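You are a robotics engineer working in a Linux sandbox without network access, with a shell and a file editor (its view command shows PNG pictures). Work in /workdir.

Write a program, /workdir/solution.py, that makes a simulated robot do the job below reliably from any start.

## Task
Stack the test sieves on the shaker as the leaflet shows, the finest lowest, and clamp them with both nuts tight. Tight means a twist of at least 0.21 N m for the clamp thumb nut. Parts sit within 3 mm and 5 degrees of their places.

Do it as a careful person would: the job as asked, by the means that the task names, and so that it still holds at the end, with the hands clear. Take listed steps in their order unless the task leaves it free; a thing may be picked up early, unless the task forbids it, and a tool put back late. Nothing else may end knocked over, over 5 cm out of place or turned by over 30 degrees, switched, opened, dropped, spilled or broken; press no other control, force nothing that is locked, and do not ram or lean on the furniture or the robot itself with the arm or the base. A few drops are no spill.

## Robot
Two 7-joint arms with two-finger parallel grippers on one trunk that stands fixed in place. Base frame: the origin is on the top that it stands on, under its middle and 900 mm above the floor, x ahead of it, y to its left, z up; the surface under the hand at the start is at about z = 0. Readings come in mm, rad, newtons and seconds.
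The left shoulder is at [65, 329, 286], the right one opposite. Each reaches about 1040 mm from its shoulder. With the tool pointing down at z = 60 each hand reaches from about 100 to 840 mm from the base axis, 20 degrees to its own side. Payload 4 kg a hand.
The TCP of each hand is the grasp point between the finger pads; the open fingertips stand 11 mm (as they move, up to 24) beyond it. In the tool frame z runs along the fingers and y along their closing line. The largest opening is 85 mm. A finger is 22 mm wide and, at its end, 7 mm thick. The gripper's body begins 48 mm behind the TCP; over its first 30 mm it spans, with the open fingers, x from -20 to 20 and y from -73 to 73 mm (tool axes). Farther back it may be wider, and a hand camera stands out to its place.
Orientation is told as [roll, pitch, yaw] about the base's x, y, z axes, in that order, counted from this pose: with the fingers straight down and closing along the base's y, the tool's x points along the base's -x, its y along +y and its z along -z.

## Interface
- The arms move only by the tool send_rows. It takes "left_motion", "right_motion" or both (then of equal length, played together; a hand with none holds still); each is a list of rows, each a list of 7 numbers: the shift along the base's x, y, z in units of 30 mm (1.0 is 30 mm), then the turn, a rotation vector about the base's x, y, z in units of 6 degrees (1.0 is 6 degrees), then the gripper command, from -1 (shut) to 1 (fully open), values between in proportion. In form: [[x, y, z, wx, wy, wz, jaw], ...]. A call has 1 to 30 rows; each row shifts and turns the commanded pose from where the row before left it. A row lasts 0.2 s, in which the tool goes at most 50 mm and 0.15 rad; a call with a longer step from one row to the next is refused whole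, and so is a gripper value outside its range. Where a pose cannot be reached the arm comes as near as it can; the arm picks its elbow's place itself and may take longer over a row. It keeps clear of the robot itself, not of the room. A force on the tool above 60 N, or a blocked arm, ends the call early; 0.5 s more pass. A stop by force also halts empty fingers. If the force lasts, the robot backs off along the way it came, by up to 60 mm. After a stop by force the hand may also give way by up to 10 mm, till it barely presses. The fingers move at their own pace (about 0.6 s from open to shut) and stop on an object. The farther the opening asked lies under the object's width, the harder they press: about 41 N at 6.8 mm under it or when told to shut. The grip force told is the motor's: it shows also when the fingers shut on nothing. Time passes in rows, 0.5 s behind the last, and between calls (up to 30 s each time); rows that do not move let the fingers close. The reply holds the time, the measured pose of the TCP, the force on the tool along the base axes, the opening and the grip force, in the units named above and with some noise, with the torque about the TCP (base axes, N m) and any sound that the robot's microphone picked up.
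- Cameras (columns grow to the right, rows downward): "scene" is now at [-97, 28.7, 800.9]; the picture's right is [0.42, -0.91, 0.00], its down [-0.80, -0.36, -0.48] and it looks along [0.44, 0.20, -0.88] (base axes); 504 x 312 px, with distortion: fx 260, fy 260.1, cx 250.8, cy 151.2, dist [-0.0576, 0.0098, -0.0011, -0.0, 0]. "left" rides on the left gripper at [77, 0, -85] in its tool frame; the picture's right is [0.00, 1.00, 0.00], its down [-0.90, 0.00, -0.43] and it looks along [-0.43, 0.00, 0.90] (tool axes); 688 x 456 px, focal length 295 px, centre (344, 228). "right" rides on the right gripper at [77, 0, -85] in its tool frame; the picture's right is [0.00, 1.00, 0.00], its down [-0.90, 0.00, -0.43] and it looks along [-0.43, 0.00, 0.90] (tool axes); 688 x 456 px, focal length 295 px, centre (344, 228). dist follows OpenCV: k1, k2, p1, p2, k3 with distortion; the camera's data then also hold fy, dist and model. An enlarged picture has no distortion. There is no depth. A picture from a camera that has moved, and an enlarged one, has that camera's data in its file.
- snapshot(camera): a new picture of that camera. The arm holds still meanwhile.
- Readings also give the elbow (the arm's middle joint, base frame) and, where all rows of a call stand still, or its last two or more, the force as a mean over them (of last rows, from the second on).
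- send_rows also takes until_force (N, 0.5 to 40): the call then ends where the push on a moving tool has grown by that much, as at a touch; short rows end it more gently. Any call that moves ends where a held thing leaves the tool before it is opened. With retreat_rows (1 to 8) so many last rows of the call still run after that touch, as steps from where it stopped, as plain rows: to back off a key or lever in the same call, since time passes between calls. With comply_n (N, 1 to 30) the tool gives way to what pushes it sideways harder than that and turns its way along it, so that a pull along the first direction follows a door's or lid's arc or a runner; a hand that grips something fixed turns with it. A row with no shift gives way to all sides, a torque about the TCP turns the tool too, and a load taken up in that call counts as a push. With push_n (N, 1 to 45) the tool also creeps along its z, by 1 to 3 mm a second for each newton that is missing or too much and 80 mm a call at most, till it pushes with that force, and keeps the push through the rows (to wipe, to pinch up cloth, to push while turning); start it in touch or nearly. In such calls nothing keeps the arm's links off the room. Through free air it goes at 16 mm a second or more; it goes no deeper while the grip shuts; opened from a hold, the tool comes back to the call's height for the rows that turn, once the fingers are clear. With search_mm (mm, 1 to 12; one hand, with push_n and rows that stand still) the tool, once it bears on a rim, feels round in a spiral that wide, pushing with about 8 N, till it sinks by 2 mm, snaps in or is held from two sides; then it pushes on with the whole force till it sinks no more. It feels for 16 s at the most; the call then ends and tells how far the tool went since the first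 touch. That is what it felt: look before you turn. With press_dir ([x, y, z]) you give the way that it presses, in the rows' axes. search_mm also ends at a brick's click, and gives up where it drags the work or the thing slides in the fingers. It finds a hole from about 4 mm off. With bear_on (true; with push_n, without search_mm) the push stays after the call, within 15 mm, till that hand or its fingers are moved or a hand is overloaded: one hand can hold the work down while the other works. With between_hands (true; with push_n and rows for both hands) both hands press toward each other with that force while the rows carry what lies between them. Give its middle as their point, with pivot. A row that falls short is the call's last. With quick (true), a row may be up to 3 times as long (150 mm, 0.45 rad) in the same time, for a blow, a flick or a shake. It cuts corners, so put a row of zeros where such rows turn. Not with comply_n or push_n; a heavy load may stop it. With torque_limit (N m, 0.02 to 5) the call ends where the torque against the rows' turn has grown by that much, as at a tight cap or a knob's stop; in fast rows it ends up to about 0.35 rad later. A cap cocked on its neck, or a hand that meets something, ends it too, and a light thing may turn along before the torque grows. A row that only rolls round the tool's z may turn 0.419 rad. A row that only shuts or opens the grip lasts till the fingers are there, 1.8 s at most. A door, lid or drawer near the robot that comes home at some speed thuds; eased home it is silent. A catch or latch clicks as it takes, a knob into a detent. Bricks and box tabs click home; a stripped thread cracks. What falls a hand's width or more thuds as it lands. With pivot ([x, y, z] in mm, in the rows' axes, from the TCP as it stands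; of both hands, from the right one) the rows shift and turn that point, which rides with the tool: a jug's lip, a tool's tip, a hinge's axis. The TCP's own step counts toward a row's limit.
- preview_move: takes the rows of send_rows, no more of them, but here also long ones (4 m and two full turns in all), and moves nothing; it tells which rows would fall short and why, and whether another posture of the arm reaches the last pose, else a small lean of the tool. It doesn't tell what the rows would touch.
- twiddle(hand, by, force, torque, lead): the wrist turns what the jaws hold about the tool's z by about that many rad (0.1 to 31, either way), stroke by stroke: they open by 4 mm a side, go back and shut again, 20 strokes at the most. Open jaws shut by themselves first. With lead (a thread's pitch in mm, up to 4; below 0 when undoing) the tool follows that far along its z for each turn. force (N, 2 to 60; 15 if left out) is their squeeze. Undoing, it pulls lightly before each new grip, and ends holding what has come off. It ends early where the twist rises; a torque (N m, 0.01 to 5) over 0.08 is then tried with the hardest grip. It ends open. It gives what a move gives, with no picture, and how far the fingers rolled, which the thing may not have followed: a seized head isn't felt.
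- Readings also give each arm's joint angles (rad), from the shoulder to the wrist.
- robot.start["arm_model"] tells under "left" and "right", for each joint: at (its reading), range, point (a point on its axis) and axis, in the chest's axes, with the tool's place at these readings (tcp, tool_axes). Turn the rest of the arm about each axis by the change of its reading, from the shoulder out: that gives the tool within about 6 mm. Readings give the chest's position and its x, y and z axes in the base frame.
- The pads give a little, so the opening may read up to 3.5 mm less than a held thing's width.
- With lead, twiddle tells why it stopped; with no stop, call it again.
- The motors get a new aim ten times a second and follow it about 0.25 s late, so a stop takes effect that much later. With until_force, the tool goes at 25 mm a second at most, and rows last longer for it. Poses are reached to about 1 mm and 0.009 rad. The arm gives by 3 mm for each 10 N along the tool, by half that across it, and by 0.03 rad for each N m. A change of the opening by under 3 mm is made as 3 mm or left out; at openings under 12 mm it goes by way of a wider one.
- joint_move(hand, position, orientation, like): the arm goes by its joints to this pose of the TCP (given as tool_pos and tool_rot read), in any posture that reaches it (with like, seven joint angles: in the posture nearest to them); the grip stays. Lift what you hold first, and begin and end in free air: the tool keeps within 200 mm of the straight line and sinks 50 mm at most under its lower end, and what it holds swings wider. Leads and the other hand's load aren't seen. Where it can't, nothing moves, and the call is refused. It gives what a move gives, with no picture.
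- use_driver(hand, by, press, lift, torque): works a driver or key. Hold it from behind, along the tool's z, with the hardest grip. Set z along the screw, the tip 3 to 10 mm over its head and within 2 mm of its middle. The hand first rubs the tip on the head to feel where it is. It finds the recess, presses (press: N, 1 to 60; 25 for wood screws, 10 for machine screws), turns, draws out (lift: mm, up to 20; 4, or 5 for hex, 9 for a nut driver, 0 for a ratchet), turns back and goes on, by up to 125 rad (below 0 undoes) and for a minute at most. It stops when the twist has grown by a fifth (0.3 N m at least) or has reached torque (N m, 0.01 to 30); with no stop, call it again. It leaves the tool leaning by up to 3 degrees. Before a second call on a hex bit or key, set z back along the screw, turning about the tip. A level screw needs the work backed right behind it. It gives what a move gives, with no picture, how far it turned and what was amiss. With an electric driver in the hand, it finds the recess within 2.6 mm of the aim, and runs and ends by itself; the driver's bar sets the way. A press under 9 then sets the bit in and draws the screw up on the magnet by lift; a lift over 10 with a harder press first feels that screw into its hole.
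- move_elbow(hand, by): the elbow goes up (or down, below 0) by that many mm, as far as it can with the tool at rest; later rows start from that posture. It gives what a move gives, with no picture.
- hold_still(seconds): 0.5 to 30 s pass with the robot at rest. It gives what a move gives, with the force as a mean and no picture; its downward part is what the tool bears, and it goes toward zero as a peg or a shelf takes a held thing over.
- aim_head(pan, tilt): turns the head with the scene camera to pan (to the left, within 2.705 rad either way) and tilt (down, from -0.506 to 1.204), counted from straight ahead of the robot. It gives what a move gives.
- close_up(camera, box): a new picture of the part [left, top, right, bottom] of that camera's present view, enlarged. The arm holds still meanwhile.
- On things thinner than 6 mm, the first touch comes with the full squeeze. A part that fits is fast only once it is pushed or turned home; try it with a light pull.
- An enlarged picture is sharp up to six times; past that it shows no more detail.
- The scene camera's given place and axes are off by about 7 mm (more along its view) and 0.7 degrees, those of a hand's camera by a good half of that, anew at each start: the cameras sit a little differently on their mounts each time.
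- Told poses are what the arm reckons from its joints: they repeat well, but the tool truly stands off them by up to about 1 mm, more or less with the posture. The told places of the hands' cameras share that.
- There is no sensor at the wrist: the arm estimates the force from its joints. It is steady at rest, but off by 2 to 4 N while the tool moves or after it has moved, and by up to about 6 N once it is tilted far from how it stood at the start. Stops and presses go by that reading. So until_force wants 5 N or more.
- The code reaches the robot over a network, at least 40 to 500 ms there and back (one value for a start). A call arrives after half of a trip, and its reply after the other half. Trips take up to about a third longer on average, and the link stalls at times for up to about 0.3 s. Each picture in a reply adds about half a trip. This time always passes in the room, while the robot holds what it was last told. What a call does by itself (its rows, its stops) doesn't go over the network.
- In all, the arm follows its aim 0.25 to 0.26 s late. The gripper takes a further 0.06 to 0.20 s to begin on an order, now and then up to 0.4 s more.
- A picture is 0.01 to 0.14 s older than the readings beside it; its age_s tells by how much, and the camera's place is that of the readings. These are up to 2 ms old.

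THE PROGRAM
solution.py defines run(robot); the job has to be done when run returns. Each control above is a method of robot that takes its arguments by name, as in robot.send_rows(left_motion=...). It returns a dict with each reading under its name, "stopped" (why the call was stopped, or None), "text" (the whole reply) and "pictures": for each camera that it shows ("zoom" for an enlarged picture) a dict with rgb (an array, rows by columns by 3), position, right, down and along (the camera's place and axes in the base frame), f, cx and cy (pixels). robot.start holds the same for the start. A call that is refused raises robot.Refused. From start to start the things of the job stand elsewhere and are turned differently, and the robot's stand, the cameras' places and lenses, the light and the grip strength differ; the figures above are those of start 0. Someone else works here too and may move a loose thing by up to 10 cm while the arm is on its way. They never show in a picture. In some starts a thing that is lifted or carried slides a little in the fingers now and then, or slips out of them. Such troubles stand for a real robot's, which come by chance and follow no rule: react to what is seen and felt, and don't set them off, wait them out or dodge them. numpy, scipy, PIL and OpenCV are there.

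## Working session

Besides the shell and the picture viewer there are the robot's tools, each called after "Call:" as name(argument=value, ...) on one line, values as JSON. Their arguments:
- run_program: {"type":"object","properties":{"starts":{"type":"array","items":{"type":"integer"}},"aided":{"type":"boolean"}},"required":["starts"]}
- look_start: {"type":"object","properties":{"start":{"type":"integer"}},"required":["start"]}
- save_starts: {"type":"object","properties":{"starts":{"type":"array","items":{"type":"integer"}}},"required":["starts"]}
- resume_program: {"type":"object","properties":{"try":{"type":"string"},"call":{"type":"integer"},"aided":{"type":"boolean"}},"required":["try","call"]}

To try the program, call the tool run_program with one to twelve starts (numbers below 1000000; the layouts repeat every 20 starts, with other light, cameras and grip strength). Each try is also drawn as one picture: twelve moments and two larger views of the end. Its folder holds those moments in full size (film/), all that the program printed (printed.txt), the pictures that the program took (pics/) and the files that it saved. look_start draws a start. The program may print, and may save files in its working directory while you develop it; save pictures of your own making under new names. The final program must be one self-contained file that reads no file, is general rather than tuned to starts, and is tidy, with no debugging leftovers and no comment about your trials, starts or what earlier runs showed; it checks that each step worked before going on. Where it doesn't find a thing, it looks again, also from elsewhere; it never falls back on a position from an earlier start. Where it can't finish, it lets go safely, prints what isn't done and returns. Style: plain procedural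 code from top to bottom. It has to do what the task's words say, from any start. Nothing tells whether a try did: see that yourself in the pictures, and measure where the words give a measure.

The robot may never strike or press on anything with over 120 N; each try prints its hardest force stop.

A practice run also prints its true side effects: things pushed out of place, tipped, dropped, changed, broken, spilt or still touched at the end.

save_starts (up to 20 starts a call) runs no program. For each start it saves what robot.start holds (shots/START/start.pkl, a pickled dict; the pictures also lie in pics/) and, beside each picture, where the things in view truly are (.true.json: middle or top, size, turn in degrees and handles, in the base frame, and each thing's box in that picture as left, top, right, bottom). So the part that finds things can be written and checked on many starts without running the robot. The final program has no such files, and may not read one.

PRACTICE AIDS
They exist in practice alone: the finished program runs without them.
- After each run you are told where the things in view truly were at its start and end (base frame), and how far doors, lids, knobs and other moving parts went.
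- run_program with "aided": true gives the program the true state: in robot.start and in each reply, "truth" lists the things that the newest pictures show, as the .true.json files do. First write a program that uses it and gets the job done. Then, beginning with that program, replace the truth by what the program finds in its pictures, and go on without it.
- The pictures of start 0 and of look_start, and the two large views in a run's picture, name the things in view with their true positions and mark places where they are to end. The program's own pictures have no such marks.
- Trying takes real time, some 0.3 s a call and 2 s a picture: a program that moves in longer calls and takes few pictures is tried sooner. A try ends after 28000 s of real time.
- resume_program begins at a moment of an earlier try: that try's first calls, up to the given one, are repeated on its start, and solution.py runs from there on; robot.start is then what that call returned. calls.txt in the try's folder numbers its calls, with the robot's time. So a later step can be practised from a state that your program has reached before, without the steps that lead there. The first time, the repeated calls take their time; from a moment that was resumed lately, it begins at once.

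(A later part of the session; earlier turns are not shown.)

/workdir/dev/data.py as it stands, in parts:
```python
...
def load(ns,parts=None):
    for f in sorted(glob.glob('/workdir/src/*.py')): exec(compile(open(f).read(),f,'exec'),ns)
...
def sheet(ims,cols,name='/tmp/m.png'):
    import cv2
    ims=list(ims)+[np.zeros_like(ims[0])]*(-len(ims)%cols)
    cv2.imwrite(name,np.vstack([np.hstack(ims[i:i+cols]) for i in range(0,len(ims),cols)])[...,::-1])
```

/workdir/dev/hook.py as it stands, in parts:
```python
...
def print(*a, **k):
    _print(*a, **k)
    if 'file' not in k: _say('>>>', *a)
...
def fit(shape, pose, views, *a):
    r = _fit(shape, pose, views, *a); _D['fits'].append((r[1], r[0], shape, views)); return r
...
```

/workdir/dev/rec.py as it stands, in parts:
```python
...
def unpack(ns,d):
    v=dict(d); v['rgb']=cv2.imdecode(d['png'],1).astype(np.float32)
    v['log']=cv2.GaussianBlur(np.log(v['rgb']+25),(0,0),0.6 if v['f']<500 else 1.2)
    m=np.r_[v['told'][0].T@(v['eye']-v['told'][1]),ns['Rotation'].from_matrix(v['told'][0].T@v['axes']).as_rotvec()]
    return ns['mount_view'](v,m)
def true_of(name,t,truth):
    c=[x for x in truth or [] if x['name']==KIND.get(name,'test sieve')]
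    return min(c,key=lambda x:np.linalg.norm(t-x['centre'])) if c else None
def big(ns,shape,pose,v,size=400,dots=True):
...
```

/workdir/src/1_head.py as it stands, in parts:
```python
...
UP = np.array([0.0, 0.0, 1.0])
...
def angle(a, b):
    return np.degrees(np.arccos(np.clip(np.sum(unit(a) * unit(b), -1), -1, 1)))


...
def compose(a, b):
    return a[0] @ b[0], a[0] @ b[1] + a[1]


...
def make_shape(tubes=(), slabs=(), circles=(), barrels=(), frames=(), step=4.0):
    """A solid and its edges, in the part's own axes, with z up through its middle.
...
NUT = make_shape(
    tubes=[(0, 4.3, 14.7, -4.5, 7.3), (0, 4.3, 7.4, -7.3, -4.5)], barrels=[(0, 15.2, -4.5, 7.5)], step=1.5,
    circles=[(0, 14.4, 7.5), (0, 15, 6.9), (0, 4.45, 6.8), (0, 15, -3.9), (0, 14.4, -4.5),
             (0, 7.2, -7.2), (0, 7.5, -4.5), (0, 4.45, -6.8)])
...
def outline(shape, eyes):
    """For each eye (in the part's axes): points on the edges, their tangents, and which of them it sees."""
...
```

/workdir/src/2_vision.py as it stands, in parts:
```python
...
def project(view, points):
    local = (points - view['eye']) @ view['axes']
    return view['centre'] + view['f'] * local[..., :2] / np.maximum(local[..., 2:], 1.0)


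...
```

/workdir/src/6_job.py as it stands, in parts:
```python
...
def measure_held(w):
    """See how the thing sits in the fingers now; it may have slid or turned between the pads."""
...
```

```bash
cd /workdir && grep -B7 -A4 "   send_rows" runs/023_start68/log.txt runs/023_start72/log.txt runs/023_start73/log.txt runs/023_start69/log.txt -h | cut -c1-260; echo; sed -n 3,22p runs/023_start72/log.txt | cut -c1-220; for k in 73 68 72 69; do grep -E "   stack" runs/023_start$k/log.txt | sed -n '1p;$p'; done
```

```text
   980 c495 plan_grasp second nut left slant 10 lean 10
   992 c503 pick second nut #78 q 0.65 at [ 185.5 -341.9    7. ] tilt 0.5 err [  -8.5  -48.9 -303. ] true tilt 0 held [-0.1 -0.  20.3] lean 9.4 open 30.0
   992 c504 measure_held second nut #79 q 0.59 at [ 192.4 -294.2  307.8] tilt 1.3 err [-2.6 -0.2 -2.2] true tilt 0 held [-1.8 -0.1 22.9] lean 8.5 open 30.0
   992 c504 plan_placing second nut ok
  1001 c509 measure_seat second nut #80 q 0.74 at [332.4  56.3 235. ] tilt 0.0 err [0.4 0.4]
  1001 c510 measure_held second nut #81 q 0.56 at [269.   92.4 284. ] tilt 0.5 err [-1.   1.4 -2. ] true tilt 1 held [-1.5 -0.2 22.2] lean 8.3 open 30.0
  1004 c513 measure_held second nut #82 q 0.52 at [333.   55.7 259.6] tilt 0.3 err [-2.   1.7 -2.4] true tilt 2 held [-1.2  0.1 22.4] lean 8.5 open 30.0
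  1011    send_rows gain, or is held from two sides; the commanded pose is now t [333.8, 54.7, 255.6] [-0.1, -1.8, 1.2] [0.18, -0.2, 0.22] {'the left tool went since the first touch': [-2.3, 0.8, -6.8]}
  1017 c519 measure_held second nut #83 q 0.57 at [331.2  56.9 234. ] tilt 1.2 err [-0.8  1.9 -1. ] true tilt 0 held [-0.3 -0.3 21.6] lean 7.0 open 30.0
  1017 c519 lower_into second nut True above [-1.2  0.6 -1. ] F [-0.7 -1.   5. ]
  1031 c526 centre left [332.4  56.3 235. ] -> [332.   56.1 235. ] moved [-0.4 -0.2  0. ] [-0.1  0.3  0.2] q0.71 t0 [ 0.3 -0.1 -0.2] q0.67 t1 err [0.  0.2]
  1031    stack p59:0,-1 s79:0,0 s99:0,0 s119:0,-1 s139:0,0 s159:0,-1 s179:0,-1 l198:0,-1 b216:1,0
--
  1433 c714 plan_grasp second nut left slant 10 lean 10
  1446 c722 pick second nut #88 q 0.63 at [ 134.8 -233.8    7. ] tilt 0.4 err [ -13.2  -14.8 -303. ] true tilt 0 held [-2.2  0.  21.1] lean 9.9 open 30.1
  1446 c723 measure_held second nut #89 q 0.58 at [ 145.  -221.3  307.8] tilt 0.9 err [-3.  -2.3 -2.2] true tilt 0 held [-3.8  0.6 23.3] lean 9.0 open 30.1
  1446 c723 plan_placing second nut ok
  1461 c729 measure_seat second nut #90 q 0.83 at [396.4  76.5 235. ] tilt 0.0 err [-1.7  0.1]
  1461 c730 measure_held second nut #91 q 0.52 at [416.  149.1 283.7] tilt 0.3 err [ 0.   3.1 -2.3] true tilt 2 held [-4.3  0.8 23.4] lean 8.6 open 30.1
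  1464 c733 measure_held second nut #92 q 0.53 at [395.9  76.  260.5] tilt 0.6 err [-0.1  2.  -2.5] true tilt 2 held [-3.8  0.4 22.8] lean 8.8 open 30.1
  1470    send_rows gain, or is held from two sides; the commanded pose is now t [395.9, 72.3, 255.2] [-1.9, -0.6, 0.1] [0.1, -0.04, 0.14] {'the left tool went since the first touch': [0.6, 3.0, -6.7]}
  1477 c739 measure_held second nut #93 q 0.53 at [396.6  78.2 234.1] tilt 1.1 err [-0.4  1.2 -0.9] true tilt 0 held [-2.8  0.4 22.1] lean 7.9 open 30.1
  1477 c739 lower_into second nut True above [ 0.3  1.6 -0.9] F [-2.6  0.5  3.4]
  1489 c746 centre left [396.4  76.5 235. ] -> [396.6  76.5 235. ] moved [ 0.2 -0.  -0. ] [-0.   0.3  0. ] q0.65 t0 [ 0.  -0.3 -0. ] q0.73 t0 err [-1.4  0.1]
  1489    stack p59:0,0 s79:0,0 s99:0,0 s119:0,1 s139:0,0 s159:0,0 s179:0,-1 l198:0,-1 b216:0,0

   118 c64 plan_grasp pan right slant 9 lean 10
   172 c77 inspect pan #0 q 0.55 at [ 469.5 -276.3   25. ] tilt 0.0 err [-0.5  0.7  0. ] true tilt 0
   172 c77 plan_grasp pan right slant 10 lean 10
   185 c85 pick pan #1 q 0.52 at [ 469.7 -276.3   24.6] tilt 0.2 err [  -1.3  -17.3 -289.4] true tilt 1 held [ 0.3 -0.  16.6] lean 9.6 open 57.3
   185 c86 measure_held pan #2 q 0.45 at [ 470.9 -258.9  312.4] tilt 0.9 err [-0.1  0.1 -0.6] true tilt 1 held [-0.4 -0.1 17.9] lean 9.3 open 57.3
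   185 c86 plan_placing pan none
   205 c95 set_down pan 
   205 c95 plan_grasp pan right slant 0 lean 0
   216 c102 inspect pan #3 q 0.38 at [ 312.2 -112.6   25. ] tilt 0.0 err [0.2 1.4 0. ] true tilt 0
   216 c102 plan_grasp pan right slant 0 lean 0
   228 c110 pick pan #4 q 0.53 at [ 312.4 -113.3   24.4] tilt 0.2 err [   0.4    1.7 -289.6] true tilt 0 held [-1.   0.  17.1] lean 0.1 open 57.6
   228 c111 measure_held pan #5 q 0.42 at [ 311.8 -113.7  312.9] tilt 0.3 err [-0.2  1.3 -1.1] true tilt 0 held [-0.7 -0.2 17.7] lean 0.3 open 57.6
   228 c111 plan_placing pan ok
   238 c116 measure_seat pan #6 q 0.35 at [415.1  22.   45.6] tilt 0.0 err [0.1 1. ]
   238 c117 measure_held pan #7 q 0.41 at [338.6  46.4 277.2] tilt 0.1 err [0.6 0.4 0.2] true tilt 0 held [-0.9  0.1 17.3] lean 0.1 open 57.6
   243 c120 measure_held pan #8 q 0.42 at [415.   22.3  83.8] tilt 0.3 err [ 0.   0.3 -0.2] true tilt 0 held [-1.6  0.2 17.5] lean 0.2 open 57.6
   249 c122 lower_into pan True above [-0.3 -0.1 -0.7] F [1.3 0.2 1.7]
   251 c125 sight_seated pan #9 q 0.68 at [415.5  22.4  58.5] tilt 0.5 err [ 0.5  0.4 -0.5] true tilt 0
   256 c128 plan_grasp 200 um sieve left slant 7 lean 0
   280 c142 inspect 200 um sieve #10 q 0.77 at [424.3 178.2  25. ] tilt 0.0 err [-0.7 -0.8  0. ] true tilt 0
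  1063    stack p59:0,0 s79:0,-1 s99:0,-1 s119:0,-1 s139:0,-1 s159:0,-1 s179:0,-1 l198:1,0 b216:0,0
  1584    stack p59:0,0 s79:0,-1 s99:0,-1 s119:0,-1 s139:0,-1 s159:0,-1 s179:1,-1 l198:1,0 b215:0,0
   763    stack p59:0,-1 s79:0,0 s99:0,0 s119:-1,-1 s139:0,0 s159:0,-1 s179:0,-1 l198:-1,-1 b216:0,0
  1403    stack p59:0,-1 s79:0,0 s99:0,0 s119:-1,0 s139:0,0 s159:0,0 s179:0,-1 l198:-1,-1 b215:1,1
  1211    stack p59:0,0 s79:0,0 s99:0,0 s119:0,0 s139:0,0 s159:0,0 s179:0,-1 l198:0,-1 b216:0,0
  1843    stack p59:0,0 s79:0,0 s99:0,0 s119:0,1 s139:0,0 s159:0,0 s179:0,-1 l198:0,-1 b215:0,0
   898    stack p59:0,0 s79:1,0 s99:0,0 s119:0,0 s139:0,0 s159:0,-1 s179:0,-1 l198:0,0 b216:1,-1
  1430    stack p59:0,0 s79:1,0 s99:0,0 s119:0,0 s139:0,0 s159:0,-1 s179:0,0 l198:0,0 b215:1,0
```

```bash
cd /workdir && grep -h "measure_held .* nut" runs/023_start*/log.txt runs/018_start*/log.txt | awk '{$1="";$2="";print}' | sed 's/measure_held//' | cut -c1-170 | awk 'NR%3==0' | head -40
cat > /tmp/v.py <<'E'
import sys; sys.path.insert(0,'/workdir/dev')
from rec import *
load(globals()); ns=globals(); ims=[]
for d,ks in (('023_start68',(78,82,83)),('023_start72',(88,92,93))):
    R=pickle.load(open('runs/%s/rec.pkl'%d,'rb'))['rec']
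    for k in ks:
        r=R[k]; v=unpack(ns,r['views'][-1]); ims.append(big(ns,NUT,r['pose'],v,450))
sheet(ims,3)
E
python3 /tmp/v.py
```

```text
   first nut #75 q 0.47 at [337.6 -59.5 260.2] tilt 0.9 err [ 0.6 -0.5 -0.8] true tilt 1 held [-0.7 0.2 21.2] lean 0.6 open 29.5
   second nut #82 q 0.52 at [333. 55.7 259.6] tilt 0.3 err [-2. 1.7 -2.4] true tilt 2 held [-1.2 0.1 22.4] lean 8.5 open 30.0
   first nut #77 q 0.52 at [ 397.2 -141.7 270.7] tilt 0.4 err [ 0.2 0.3 -1.3] true tilt 1 held [-1.1 0. 22.3] lean 1.1 open 29.2
   second nut #84 q 0.57 at [392.6 104.3 272.1] tilt 0.4 err [-0.4 -0.7 -0.9] true tilt 1 held [-1.1 -0.1 21.8] lean 0.9 open 29.6
   first nut #84 q 0.49 at [ 435.8 -116.6 260. ] tilt 0.7 err [-0.2 1.4 -1. ] true tilt 0 held [-0.6 -0. 21. ] lean 10.1 open 28.8
   second nut #91 q 0.52 at [416. 149.1 283.7] tilt 0.3 err [ 0. 3.1 -2.3] true tilt 2 held [-4.3 0.8 23.4] lean 8.6 open 30.1
   first nut #75 q 0.54 at [212.5 249.7 308.8] tilt 0.7 err [-0.5 -0.3 -1.2] true tilt 0 held [-1.2 -0.3 20.8] lean 0.9 open 30.0
   second nut #82 q 0.58 at [ 199.8 -278.7 308.4] tilt 0.6 err [-0.2 0.3 -1.6] true tilt 1 held [-1.2 -0.2 21. ] lean 0.6 open 30.0
   first nut #75 q 0.56 at [ 235.4 -196.9 307.7] tilt 0.6 err [ 0.4 -0.9 -1.3] true tilt 1 held [-0.1 -0.3 22.2] lean 0.6 open 29.2
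   second nut #82 q 0.51 at [234.8 236.9 308.5] tilt 1.0 err [-0.2 -0.1 -1.5] true tilt 0 held [-0.5 -0.2 21.4] lean 1.0 open 29.6
   first nut #75 q 0.53 at [177.5 255.9 308.3] tilt 1.4 err [-2.5 -0.1 -1.7] true tilt 0 held [-0.8 -0. 22.7] lean 8.7 open 30.1
   first nut #79 q 0.50 at [350.3 -28.4 233.8] tilt 1.1 err [ 0.3 -0.4 -1.2] true tilt 0 held [-0.6 -0. 22.4] lean 7.8 open 30.1
   second nut #86 q 0.47 at [350.6 87.7 260.4] tilt 0.1 err [ 0.6 0.7 -0.6] true tilt 1 held [ 0.2 -0.2 20.8] lean 0.6 open 29.1
   first nut #81 q 0.52 at [296.8 -11.3 260. ] tilt 0.2 err [-0.2 0.7 -1. ] true tilt 1 held [-0.6 -0.2 21.4] lean 0.5 open 29.6
   second nut #88 q 0.54 at [331.4 98.5 260.1] tilt 0.2 err [-0.6 -0.5 -1.9] true tilt 1 held [-6.9 -0.1 23.1] lean 8.9 open 29.2
   first nut #80 q 0.51 at [362.6 157.3 283.9] tilt 1.8 err [ 0.6 0.3 -1.1] true tilt 1 held [ 0.4 -0.1 22.3] lean 10.5 open 30.0
   second nut #86 q 0.57 at [ 223.4 -286.5 309.7] tilt 28.3 err [ 0.4 -0.5 -0.3] true tilt 28 held [-6.5 0. 21.5] lean 31.9 open 29.2
   second nut #92 q 0.45 at [350.5 -28.3 260.4] tilt 0.3 err [ 0.5 -0.3 -0.6] true tilt 0 held [ 1. -0. 22.] lean 1.8 open 29.2
   first nut #80 q 0.55 at [351. -77.2 261.1] tilt 0.1 err [-0. 0.8 -0.9] true tilt 1 held [-0.1 0.1 21.5] lean 1.0 open 29.2
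   second nut #87 q 0.52 at [350. 37. 260.] tilt 0.2 err [ 0. -0. -1.] true tilt 1 held [-0.6 0.2 21.4] lean 1.1 open 28.7
   first nut #75 q 0.45 at [338.5 30.6 259.5] tilt 0.3 err [-0.5 -0.4 -1.5] true tilt 1 held [-0.7 0.3 22.1] lean 1.0 open 30.0
   second nut #82 q 0.54 at [415.8 114.5 259.6] tilt 0.2 err [-2.2 -1.5 -1.4] true tilt 1 held [-0.9 0.3 21.9] lean 1.0 open 29.2
   first nut #77 q 0.51 at [344.5 -78.2 260.2] tilt 0.3 err [-0.5 0.8 -1.8] true tilt 1 held [-0.5 0.1 21.9] lean 0.5 open 29.6
   second nut #86 q 0.57 at [301.6 -31.1 271.3] tilt 0.4 err [-0.4 -1.1 -1.7] true tilt 1 held [-1. 0.1 21.9] lean 1.0 open 30.1
   first nut #98 q 0.49 at [ 385.7 -121.9 271.6] tilt 0.3 err [-0.3 -0.9 -1.4] true tilt 1 held [-0.7 -0.2 21.8] lean 1.0 open 29.2
   second nut #105 q 0.49 at [388.3 145.7 274.1] tilt 0.4 err [ 0.3 0.7 -1.9] true tilt 1 held [ 1.3 -0.3 16.4] lean 0.8 open 29.2
```

View /tmp/m.png

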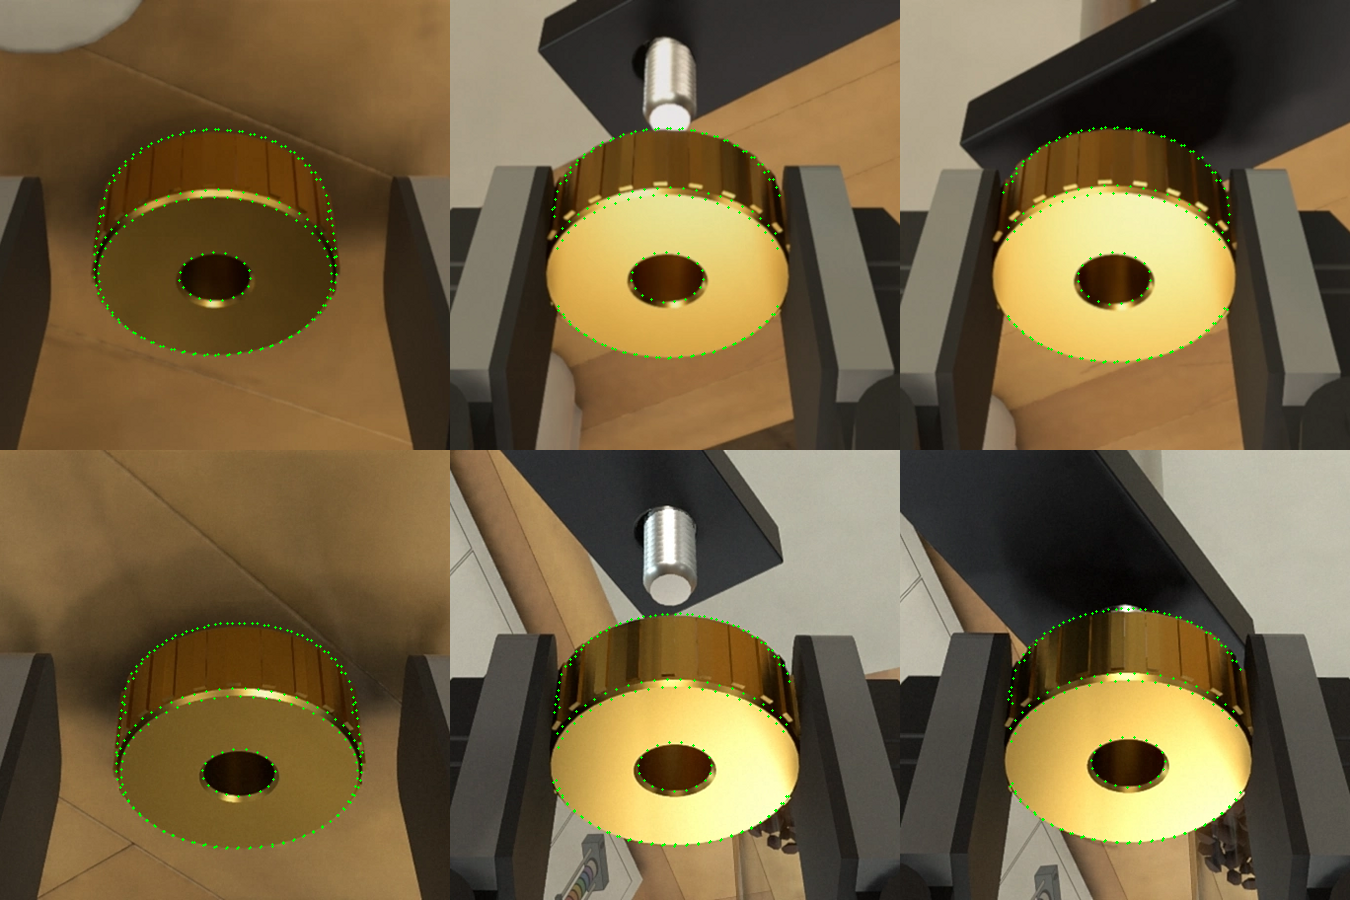

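```bash
cd /workdir && cat > /tmp/h.py <<'E'
import sys; sys.path.insert(0,'/workdir/dev')
from rec import *
load(globals()); ns=globals()
from collections import defaultdict
out=defaultdict(list)
mode=sys.argv[1]
for d in sorted(glob.glob('runs/01[68]_start*')+glob.glob('runs/023_start*')):
    if d.endswith('018_start73'): continue
    R=pickle.load(open(d+'/rec.pkl','rb'))['rec']
    for k,r in enumerate(R):
        if r['fn']!='measure_held' or not r['views']: continue
        name=r['name']; kind='nut' if 'nut' in name else 'sieve' if 'sieve' in name else name
        if kind=='sieve' and k%3: continue
        v=unpack(ns,r['views'][-1]); x=true_of(name,r['pose'][1],v['truth'])
        if x is None or np.linalg.norm(r['pose'][1]-x['centre'])>8 or x['tilt']>5: continue
        if mode=='free': v['free'][:]=1
        w=dict(r['w']); w['held']=dict(w['held']); hand=w['held']['hand']
        look=lambda *a: v; tool_pose=lambda *a: v['tool']
        try: measure_held(w)
        except Trouble: print('trouble',d,k); continue
        Rr,t=compose(v['tool'],w['held']['pose']); e=(t-x['centre'])@v['tool'][0]
        out[kind,angle(v['tool'][0][:,2],-UP)>5].append(np.r_[e,angle(Rr[:,2],UP)-x['tilt']])
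for k in sorted(out): a=np.array(out[k]); print(mode,k,len(a),'mean',a.mean(0),'sd',a.std(0),'max',abs(a).max(0))
E
(python3 /tmp/h.py mask > /tmp/h1.txt & python3 /tmp/h.py free > /tmp/h2.txt; wait); cat /tmp/h1.txt /tmp/h2.txt
```

```text
mask ('bar', np.False_) 51 mean [0.1  0.03 0.63 0.1 ] sd [0.85 0.66 1.19 1.24] max [2.59 2.23 3.62 4.38]
mask ('lid', np.False_) 45 mean [-0.29  0.05  1.01 -0.03] sd [0.72 0.57 0.38 0.42] max [2.62 1.45 1.9  0.91]
mask ('lid', np.True_) 3 mean [0.11 0.02 1.56 0.21] sd [0.78 0.13 0.19 0.74] max [1.22 0.17 1.8  1.  ]
mask ('nut', np.False_) 66 mean [-0.44  0.02  1.11 -0.22] sd [0.78 0.47 0.45 0.68] max [3.48 1.49 2.27 1.44]
mask ('nut', np.True_) 30 mean [-0.88 -0.06  1.92  0.13] sd [1.   0.62 0.78 1.16] max [3.44 1.27 2.96 1.86]
mask ('pan', np.False_) 51 mean [ 0.45 -0.2   0.36  0.2 ] sd [0.54 0.41 0.49 0.4 ] max [1.4  1.02 1.67 0.9 ]
mask ('pan', np.True_) 2 mean [ 0.43  0.09  0.25 -0.  ] sd [0.28 0.23 0.31 0.15] max [0.72 0.32 0.56 0.15]
mask ('sieve', np.False_) 97 mean [ 0.15 -0.01  0.32  0.08] sd [0.62 0.6  0.4  0.44] max [1.95 1.51 1.24 1.4 ]
mask ('sieve', np.True_) 3 mean [0.04 0.77 1.03 0.5 ] sd [0.28 0.46 0.97 0.19] max [0.35 1.41 2.4  0.75]
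free ('bar', np.False_) 51 mean [0.08 0.03 0.96 0.09] sd [0.8  0.63 0.59 0.39] max [2.63 2.23 2.31 0.79]
free ('lid', np.False_) 45 mean [-0.3   0.06  1.02 -0.01] sd [0.71 0.57 0.36 0.45] max [2.6  1.45 1.86 0.92]
free ('lid', np.True_) 3 mean [0.17 0.03 1.32 0.19] sd [0.77 0.12 0.27 0.78] max [1.25 0.17 1.7  0.95]
free ('nut', np.False_) 66 mean [-0.57  0.02  1.28 -0.12] sd [0.82 0.47 0.43 0.72] max [3.68 1.52 2.25 1.68]
free ('nut', np.True_) 30 mean [-0.95 -0.06  2.    0.14] sd [0.91 0.64 0.68 1.15] max [3.24 1.28 2.91 1.91]
free ('pan', np.False_) 51 mean [ 0.41 -0.19  0.38  0.13] sd [0.53 0.4  0.45 0.39] max [1.4  0.99 1.21 0.89]
free ('pan', np.True_) 2 mean [ 0.45  0.06  0.32 -0.06] sd [0.24 0.19 0.21 0.12] max [0.69 0.25 0.53 0.18]
free ('sieve', np.False_) 97 mean [ 0.16 -0.    0.45  0.12] sd [0.61 0.6  0.37 0.39] max [2.   1.55 1.23 1.44]
free ('sieve', np.True_) 3 mean [0.2  0.74 0.89 0.61] sd [0.14 0.5  0.77 0.33] max [0.38 1.43 1.98 1.04]
```

```bash
cd /workdir && cat > /tmp/n.py <<'E'
import sys; sys.path.insert(0,'/workdir/dev')
from rec import *
load(globals()); ns=globals()
S=[]
for d in sorted(glob.glob('runs/01[68]_start*')+glob.glob('runs/023_start*')):
    if d.endswith('018_start73'): continue
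    R=pickle.load(open(d+'/rec.pkl','rb'))['rec']
    for k,r in enumerate(R):
        if 'nut' not in r['name'] or r['fn'] not in('measure_held','pick','sight_seated') or not r['views']: continue
        v=unpack(ns,r['views'][-1]); x=true_of(r['name'],r['pose'][1],v['truth'])
        if x is None or np.linalg.norm(r['pose'][1]-x['centre'])>8 or x['tilt']>5: continue
        c=np.array(x['centre'],float)
        if r['fn']=='pick': c[2]-=0.5
        if r['fn']=='measure_held': v['free'][:]=1
        S.append((r['fn'],angle(v['tool'][0][:,2],-UP)>5,v,r['pose'],c))
def test(circles,barrel,label):
    sh=make_shape(tubes=[(0, 4.3, 14.4, -4.5, 7.3), (0, 4.3, 7.4, -7.3, -4.5)], barrels=barrel, step=1.5,circles=circles)
    out={}
    for fn,lean,v,pose,c in S:
        (Rr,t),q=fit(sh,pose,[v],1.5,(6,1,6,2,10,2),v['tool'][0])
        out.setdefault((fn[:6],bool(lean)),[]).append(np.r_[((t-c)@v['tool'][0])[[0,2]],q])
    print(label)
    for k in sorted(out): a=np.array(out[k]); print('   ',k,len(a),a.mean(0),a.std(0)[:2])
def model(top=14.4,rim=15,low=15,lowz=-3.9,hole=4.45,bot=14.4):
    return [(0, top, 7.5), (0, rim, 6.9), (0, hole, 6.8), (0, low, lowz), (0, bot, -4.5),(0, 7.2, -7.2), (0, 7.5, -4.5), (0, 4.45, -6.8)]
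B=[(0,15.2,-4.5,7.5)]
if sys.argv[1]=='a':
    test(model(),B,'now')
    test(model(rim=14.7,low=14.7),B,'14.7 rims')
    test(model(rim=14.7,low=14.7,top=14.1,bot=14.1),B,'14.7 rims, 14.1 faces')
else:
    test(model(top=14.1,bot=14.1),B,'14.1 faces')
    test(model(hole=4.2),B,'hole 4.2')
    test(model(),[(0,15,-4.5,7.5)],'barrel 15')
    v,pose=[(s[2],s[3]) for s in S if s[0]=='measure_held' and s[1]][-2]
    c=project(v,pose[1]); im=cv2.resize(v['rgb'][int(c[1])-150:int(c[1])+150,int(c[0])-170:int(c[0])+170],None,fx=3.5,fy=3.5,interpolation=cv2.INTER_CUBIC).clip(0,255).astype(np.uint8)
    P,_,seen=outline(NUT,(v['eye']-pose[1])[None]@pose[0])
    for u in project(v,(P[0]@pose[0].T+pose[1])[seen[0]]): cv2.circle(im,tuple(np.rint((u-[int(c[0])-170,int(c[1])-150]+0.5)*3.5-0.5).astype(int).tolist()),2,(0,255,0),-1)
    sheet([im],1)
E
(python3 /tmp/n.py a > /tmp/h1.txt & python3 /tmp/n.py b > /tmp/h2.txt; wait); cat /tmp/h1.txt /tmp/h2.txt
```

```text
now
    ('measur', False) 66 [-0.47  1.15  0.62] [0.81 0.43]
    ('measur', True) 30 [-0.87  1.91  0.62] [0.93 0.71]
    ('pick', False) 23 [-0.18  0.78  0.65] [0.81 0.47]
    ('pick', True) 8 [-0.27  0.85  0.62] [0.75 0.33]
    ('sight_', False) 30 [ 0.79 -0.39  0.63] [0.54 0.53]
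14.7 rims
    ('measur', False) 66 [0.09 0.4  0.65] [0.78 0.41]
    ('measur', True) 30 [-0.06  0.85  0.64] [0.85 0.62]
    ('pick', False) 23 [0.16 0.28 0.66] [0.81 0.47]
    ('pick', True) 8 [0.   0.41 0.61] [0.94 0.3 ]
    ('sight_', False) 30 [ 1.37 -1.56  0.64] [0.58 0.72]
14.7 rims, 14.1 faces
    ('measur', False) 66 [ 0.69 -0.39  0.59] [0.79 0.44]
    ('measur', True) 30 [0.3  0.36 0.59] [0.96 0.78]
    ('pick', False) 23 [ 0.94 -0.72  0.63] [0.75 0.48]
    ('pick', True) 8 [ 0.71 -0.47  0.6 ] [0.94 0.38]
    ('sight_', False) 30 [ 1.92 -2.63  0.62] [0.52 0.49]
14.1 faces
    ('measur', False) 66 [-0.12  0.65  0.49] [0.86 0.54]
    ('measur', True) 30 [-0.52  1.43  0.53] [0.94 0.79]
    ('pick', False) 23 [ 0.42 -0.02  0.54] [0.8  0.47]
    ('pick', True) 8 [0.06 0.38 0.55] [0.92 0.43]
    ('sight_', False) 30 [ 1.37 -1.42  0.52] [0.52 0.46]
hole 4.2
    ('measur', False) 66 [-0.47  1.17  0.61] [0.81 0.43]
    ('measur', True) 30 [-0.85  1.88  0.61] [0.92 0.72]
    ('pick', False) 23 [-0.15  0.74  0.64] [0.8  0.47]
    ('pick', True) 8 [-0.2   0.76  0.62] [0.72 0.33]
    ('sight_', False) 30 [ 0.84 -0.52  0.63] [0.55 0.55]
barrel 15
    ('measur', False) 66 [-0.4   1.07  0.63] [0.83 0.46]
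    ('measur', True) 30 [-0.8   1.82  0.62] [0.95 0.73]
    ('pick', False) 23 [-0.19  0.79  0.65] [0.79 0.48]
    ('pick', True) 8 [-0.31  0.89  0.62] [0.75 0.31]
    ('sight_', False) 30 [ 0.82 -0.46  0.63] [0.58 0.68]
```

View /tmp/m.png

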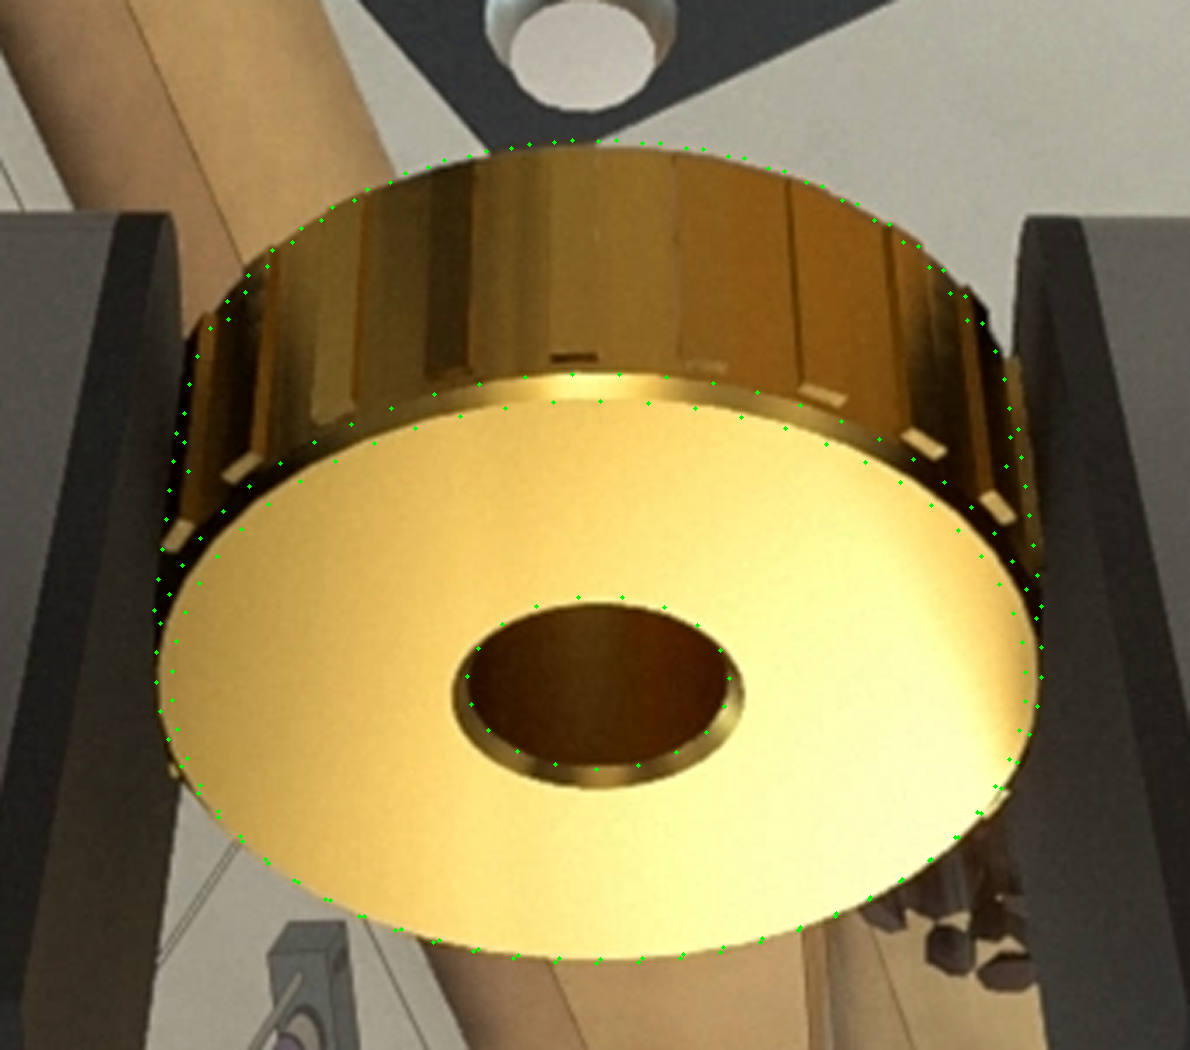

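```bash
cd /workdir && python3 - <<'E'
s=open('/tmp/n.py').read()
s=s[:s.index("if sys.argv[1]=='a'")]+'''
rest=[(0, 7.2, -7.2), (0, 7.5, -4.5), (0, 4.45, -6.8)]
if sys.argv[1]=='a':
    test([(0,14.4,7.5),(0,4.45,6.8),(0,15,-3.9),(0,14.4,-4.5)]+rest,B,'no top rim')
    test([(0,14.4,7.5),(0,4.45,6.8),(0,14.9,-3.9)]+rest,B,'no top rim, no bottom face')
    test([(0,14.4,7.5),(0,4.45,6.8),(0,14.85,-3.9),(0,14.85,6.9),(0,14.4,-4.5)]+rest,B,'14.85')
else:
    test([(0,14.4,7.5),(0,4.45,6.8),(0,14.7,-3.9),(0,14.4,-4.5)]+rest,B,'no top rim, low 14.7')
    test([(0,14.4,7.5),(0,4.45,6.8),(0,5,7.5),(0,14.8,-3.9),(0,14.4,-4.5)]+rest,[(0,15,-4,6)],'no top rim, hole chamfer, low 14.8')
    test([(0,14.4,7.5),(0,4.45,6.8),(0,14.8,-3.9),(0,14.4,-4.5)]+rest,[(0,15,-4,6)],'no top rim, low 14.8')
'''
open('/tmp/n.py','w').write(s)
E
(python3 /tmp/n.py a > /tmp/h1.txt & python3 /tmp/n.py b > /tmp/h2.txt; wait); cat /tmp/h1.txt /tmp/h2.txt
```

```text
no top rim
    ('measur', False) 66 [-0.26  0.83  0.58] [0.82 0.5 ]
    ('measur', True) 30 [-0.55  1.5   0.57] [0.94 0.78]
    ('pick', False) 23 [-0.14  0.66  0.58] [0.78 0.44]
    ('pick', True) 8 [-0.43  1.    0.53] [0.94 0.35]
    ('sight_', False) 30 [ 0.95 -0.85  0.56] [0.55 0.58]
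no top rim, no bottom face
    ('measur', False) 66 [-0.46  1.05  0.61] [0.79 0.44]
    ('measur', True) 30 [-0.41  1.37  0.6 ] [0.83 0.68]
    ('pick', False) 23 [-0.18  0.71  0.62] [0.72 0.37]
    ('pick', True) 8 [-0.07  0.65  0.57] [0.69 0.41]
    ('sight_', False) 30 [ 0.73 -0.54  0.62] [0.56 0.65]
14.85
    ('measur', False) 66 [-0.21  0.8   0.64] [0.79 0.43]
    ('measur', True) 30 [-0.48  1.4   0.63] [0.92 0.68]
    ('pick', False) 23 [0.03 0.48 0.66] [0.79 0.49]
    ('pick', True) 8 [0.01 0.46 0.62] [0.93 0.34]
    ('sight_', False) 30 [ 1.06 -0.96  0.65] [0.55 0.62]
no top rim, low 14.7
    ('measur', False) 66 [0.2  0.33 0.62] [0.78 0.45]
    ('measur', True) 30 [0.1  0.76 0.6 ] [0.83 0.65]
    ('pick', False) 23 [0.17 0.34 0.61] [0.75 0.39]
    ('pick', True) 8 [0.07 0.44 0.56] [0.81 0.24]
    ('sight_', False) 30 [ 1.29 -1.39  0.6 ] [0.55 0.62]
no top rim, hole chamfer, low 14.8
    ('measur', False) 66 [0.08 0.45 0.62] [0.81 0.45]
    ('measur', True) 30 [-0.08  0.97  0.6 ] [0.86 0.68]
    ('pick', False) 23 [0.05 0.47 0.62] [0.77 0.39]
    ('pick', True) 8 [-0.18  0.74  0.57] [0.86 0.27]
    ('sight_', False) 30 [ 1.19 -1.24  0.58] [0.59 0.74]
no top rim, low 14.8
    ('measur', False) 66 [0.1  0.41 0.61] [0.8  0.47]
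    ('measur', True) 30 [-0.04  0.91  0.59] [0.84 0.66]
    ('pick', False) 23 [0.04 0.47 0.6 ] [0.76 0.43]
    ('pick', True) 8 [-0.13  0.66  0.55] [0.86 0.28]
    ('sight_', False) 30 [ 1.24 -1.34  0.57] [0.6  0.77]
```

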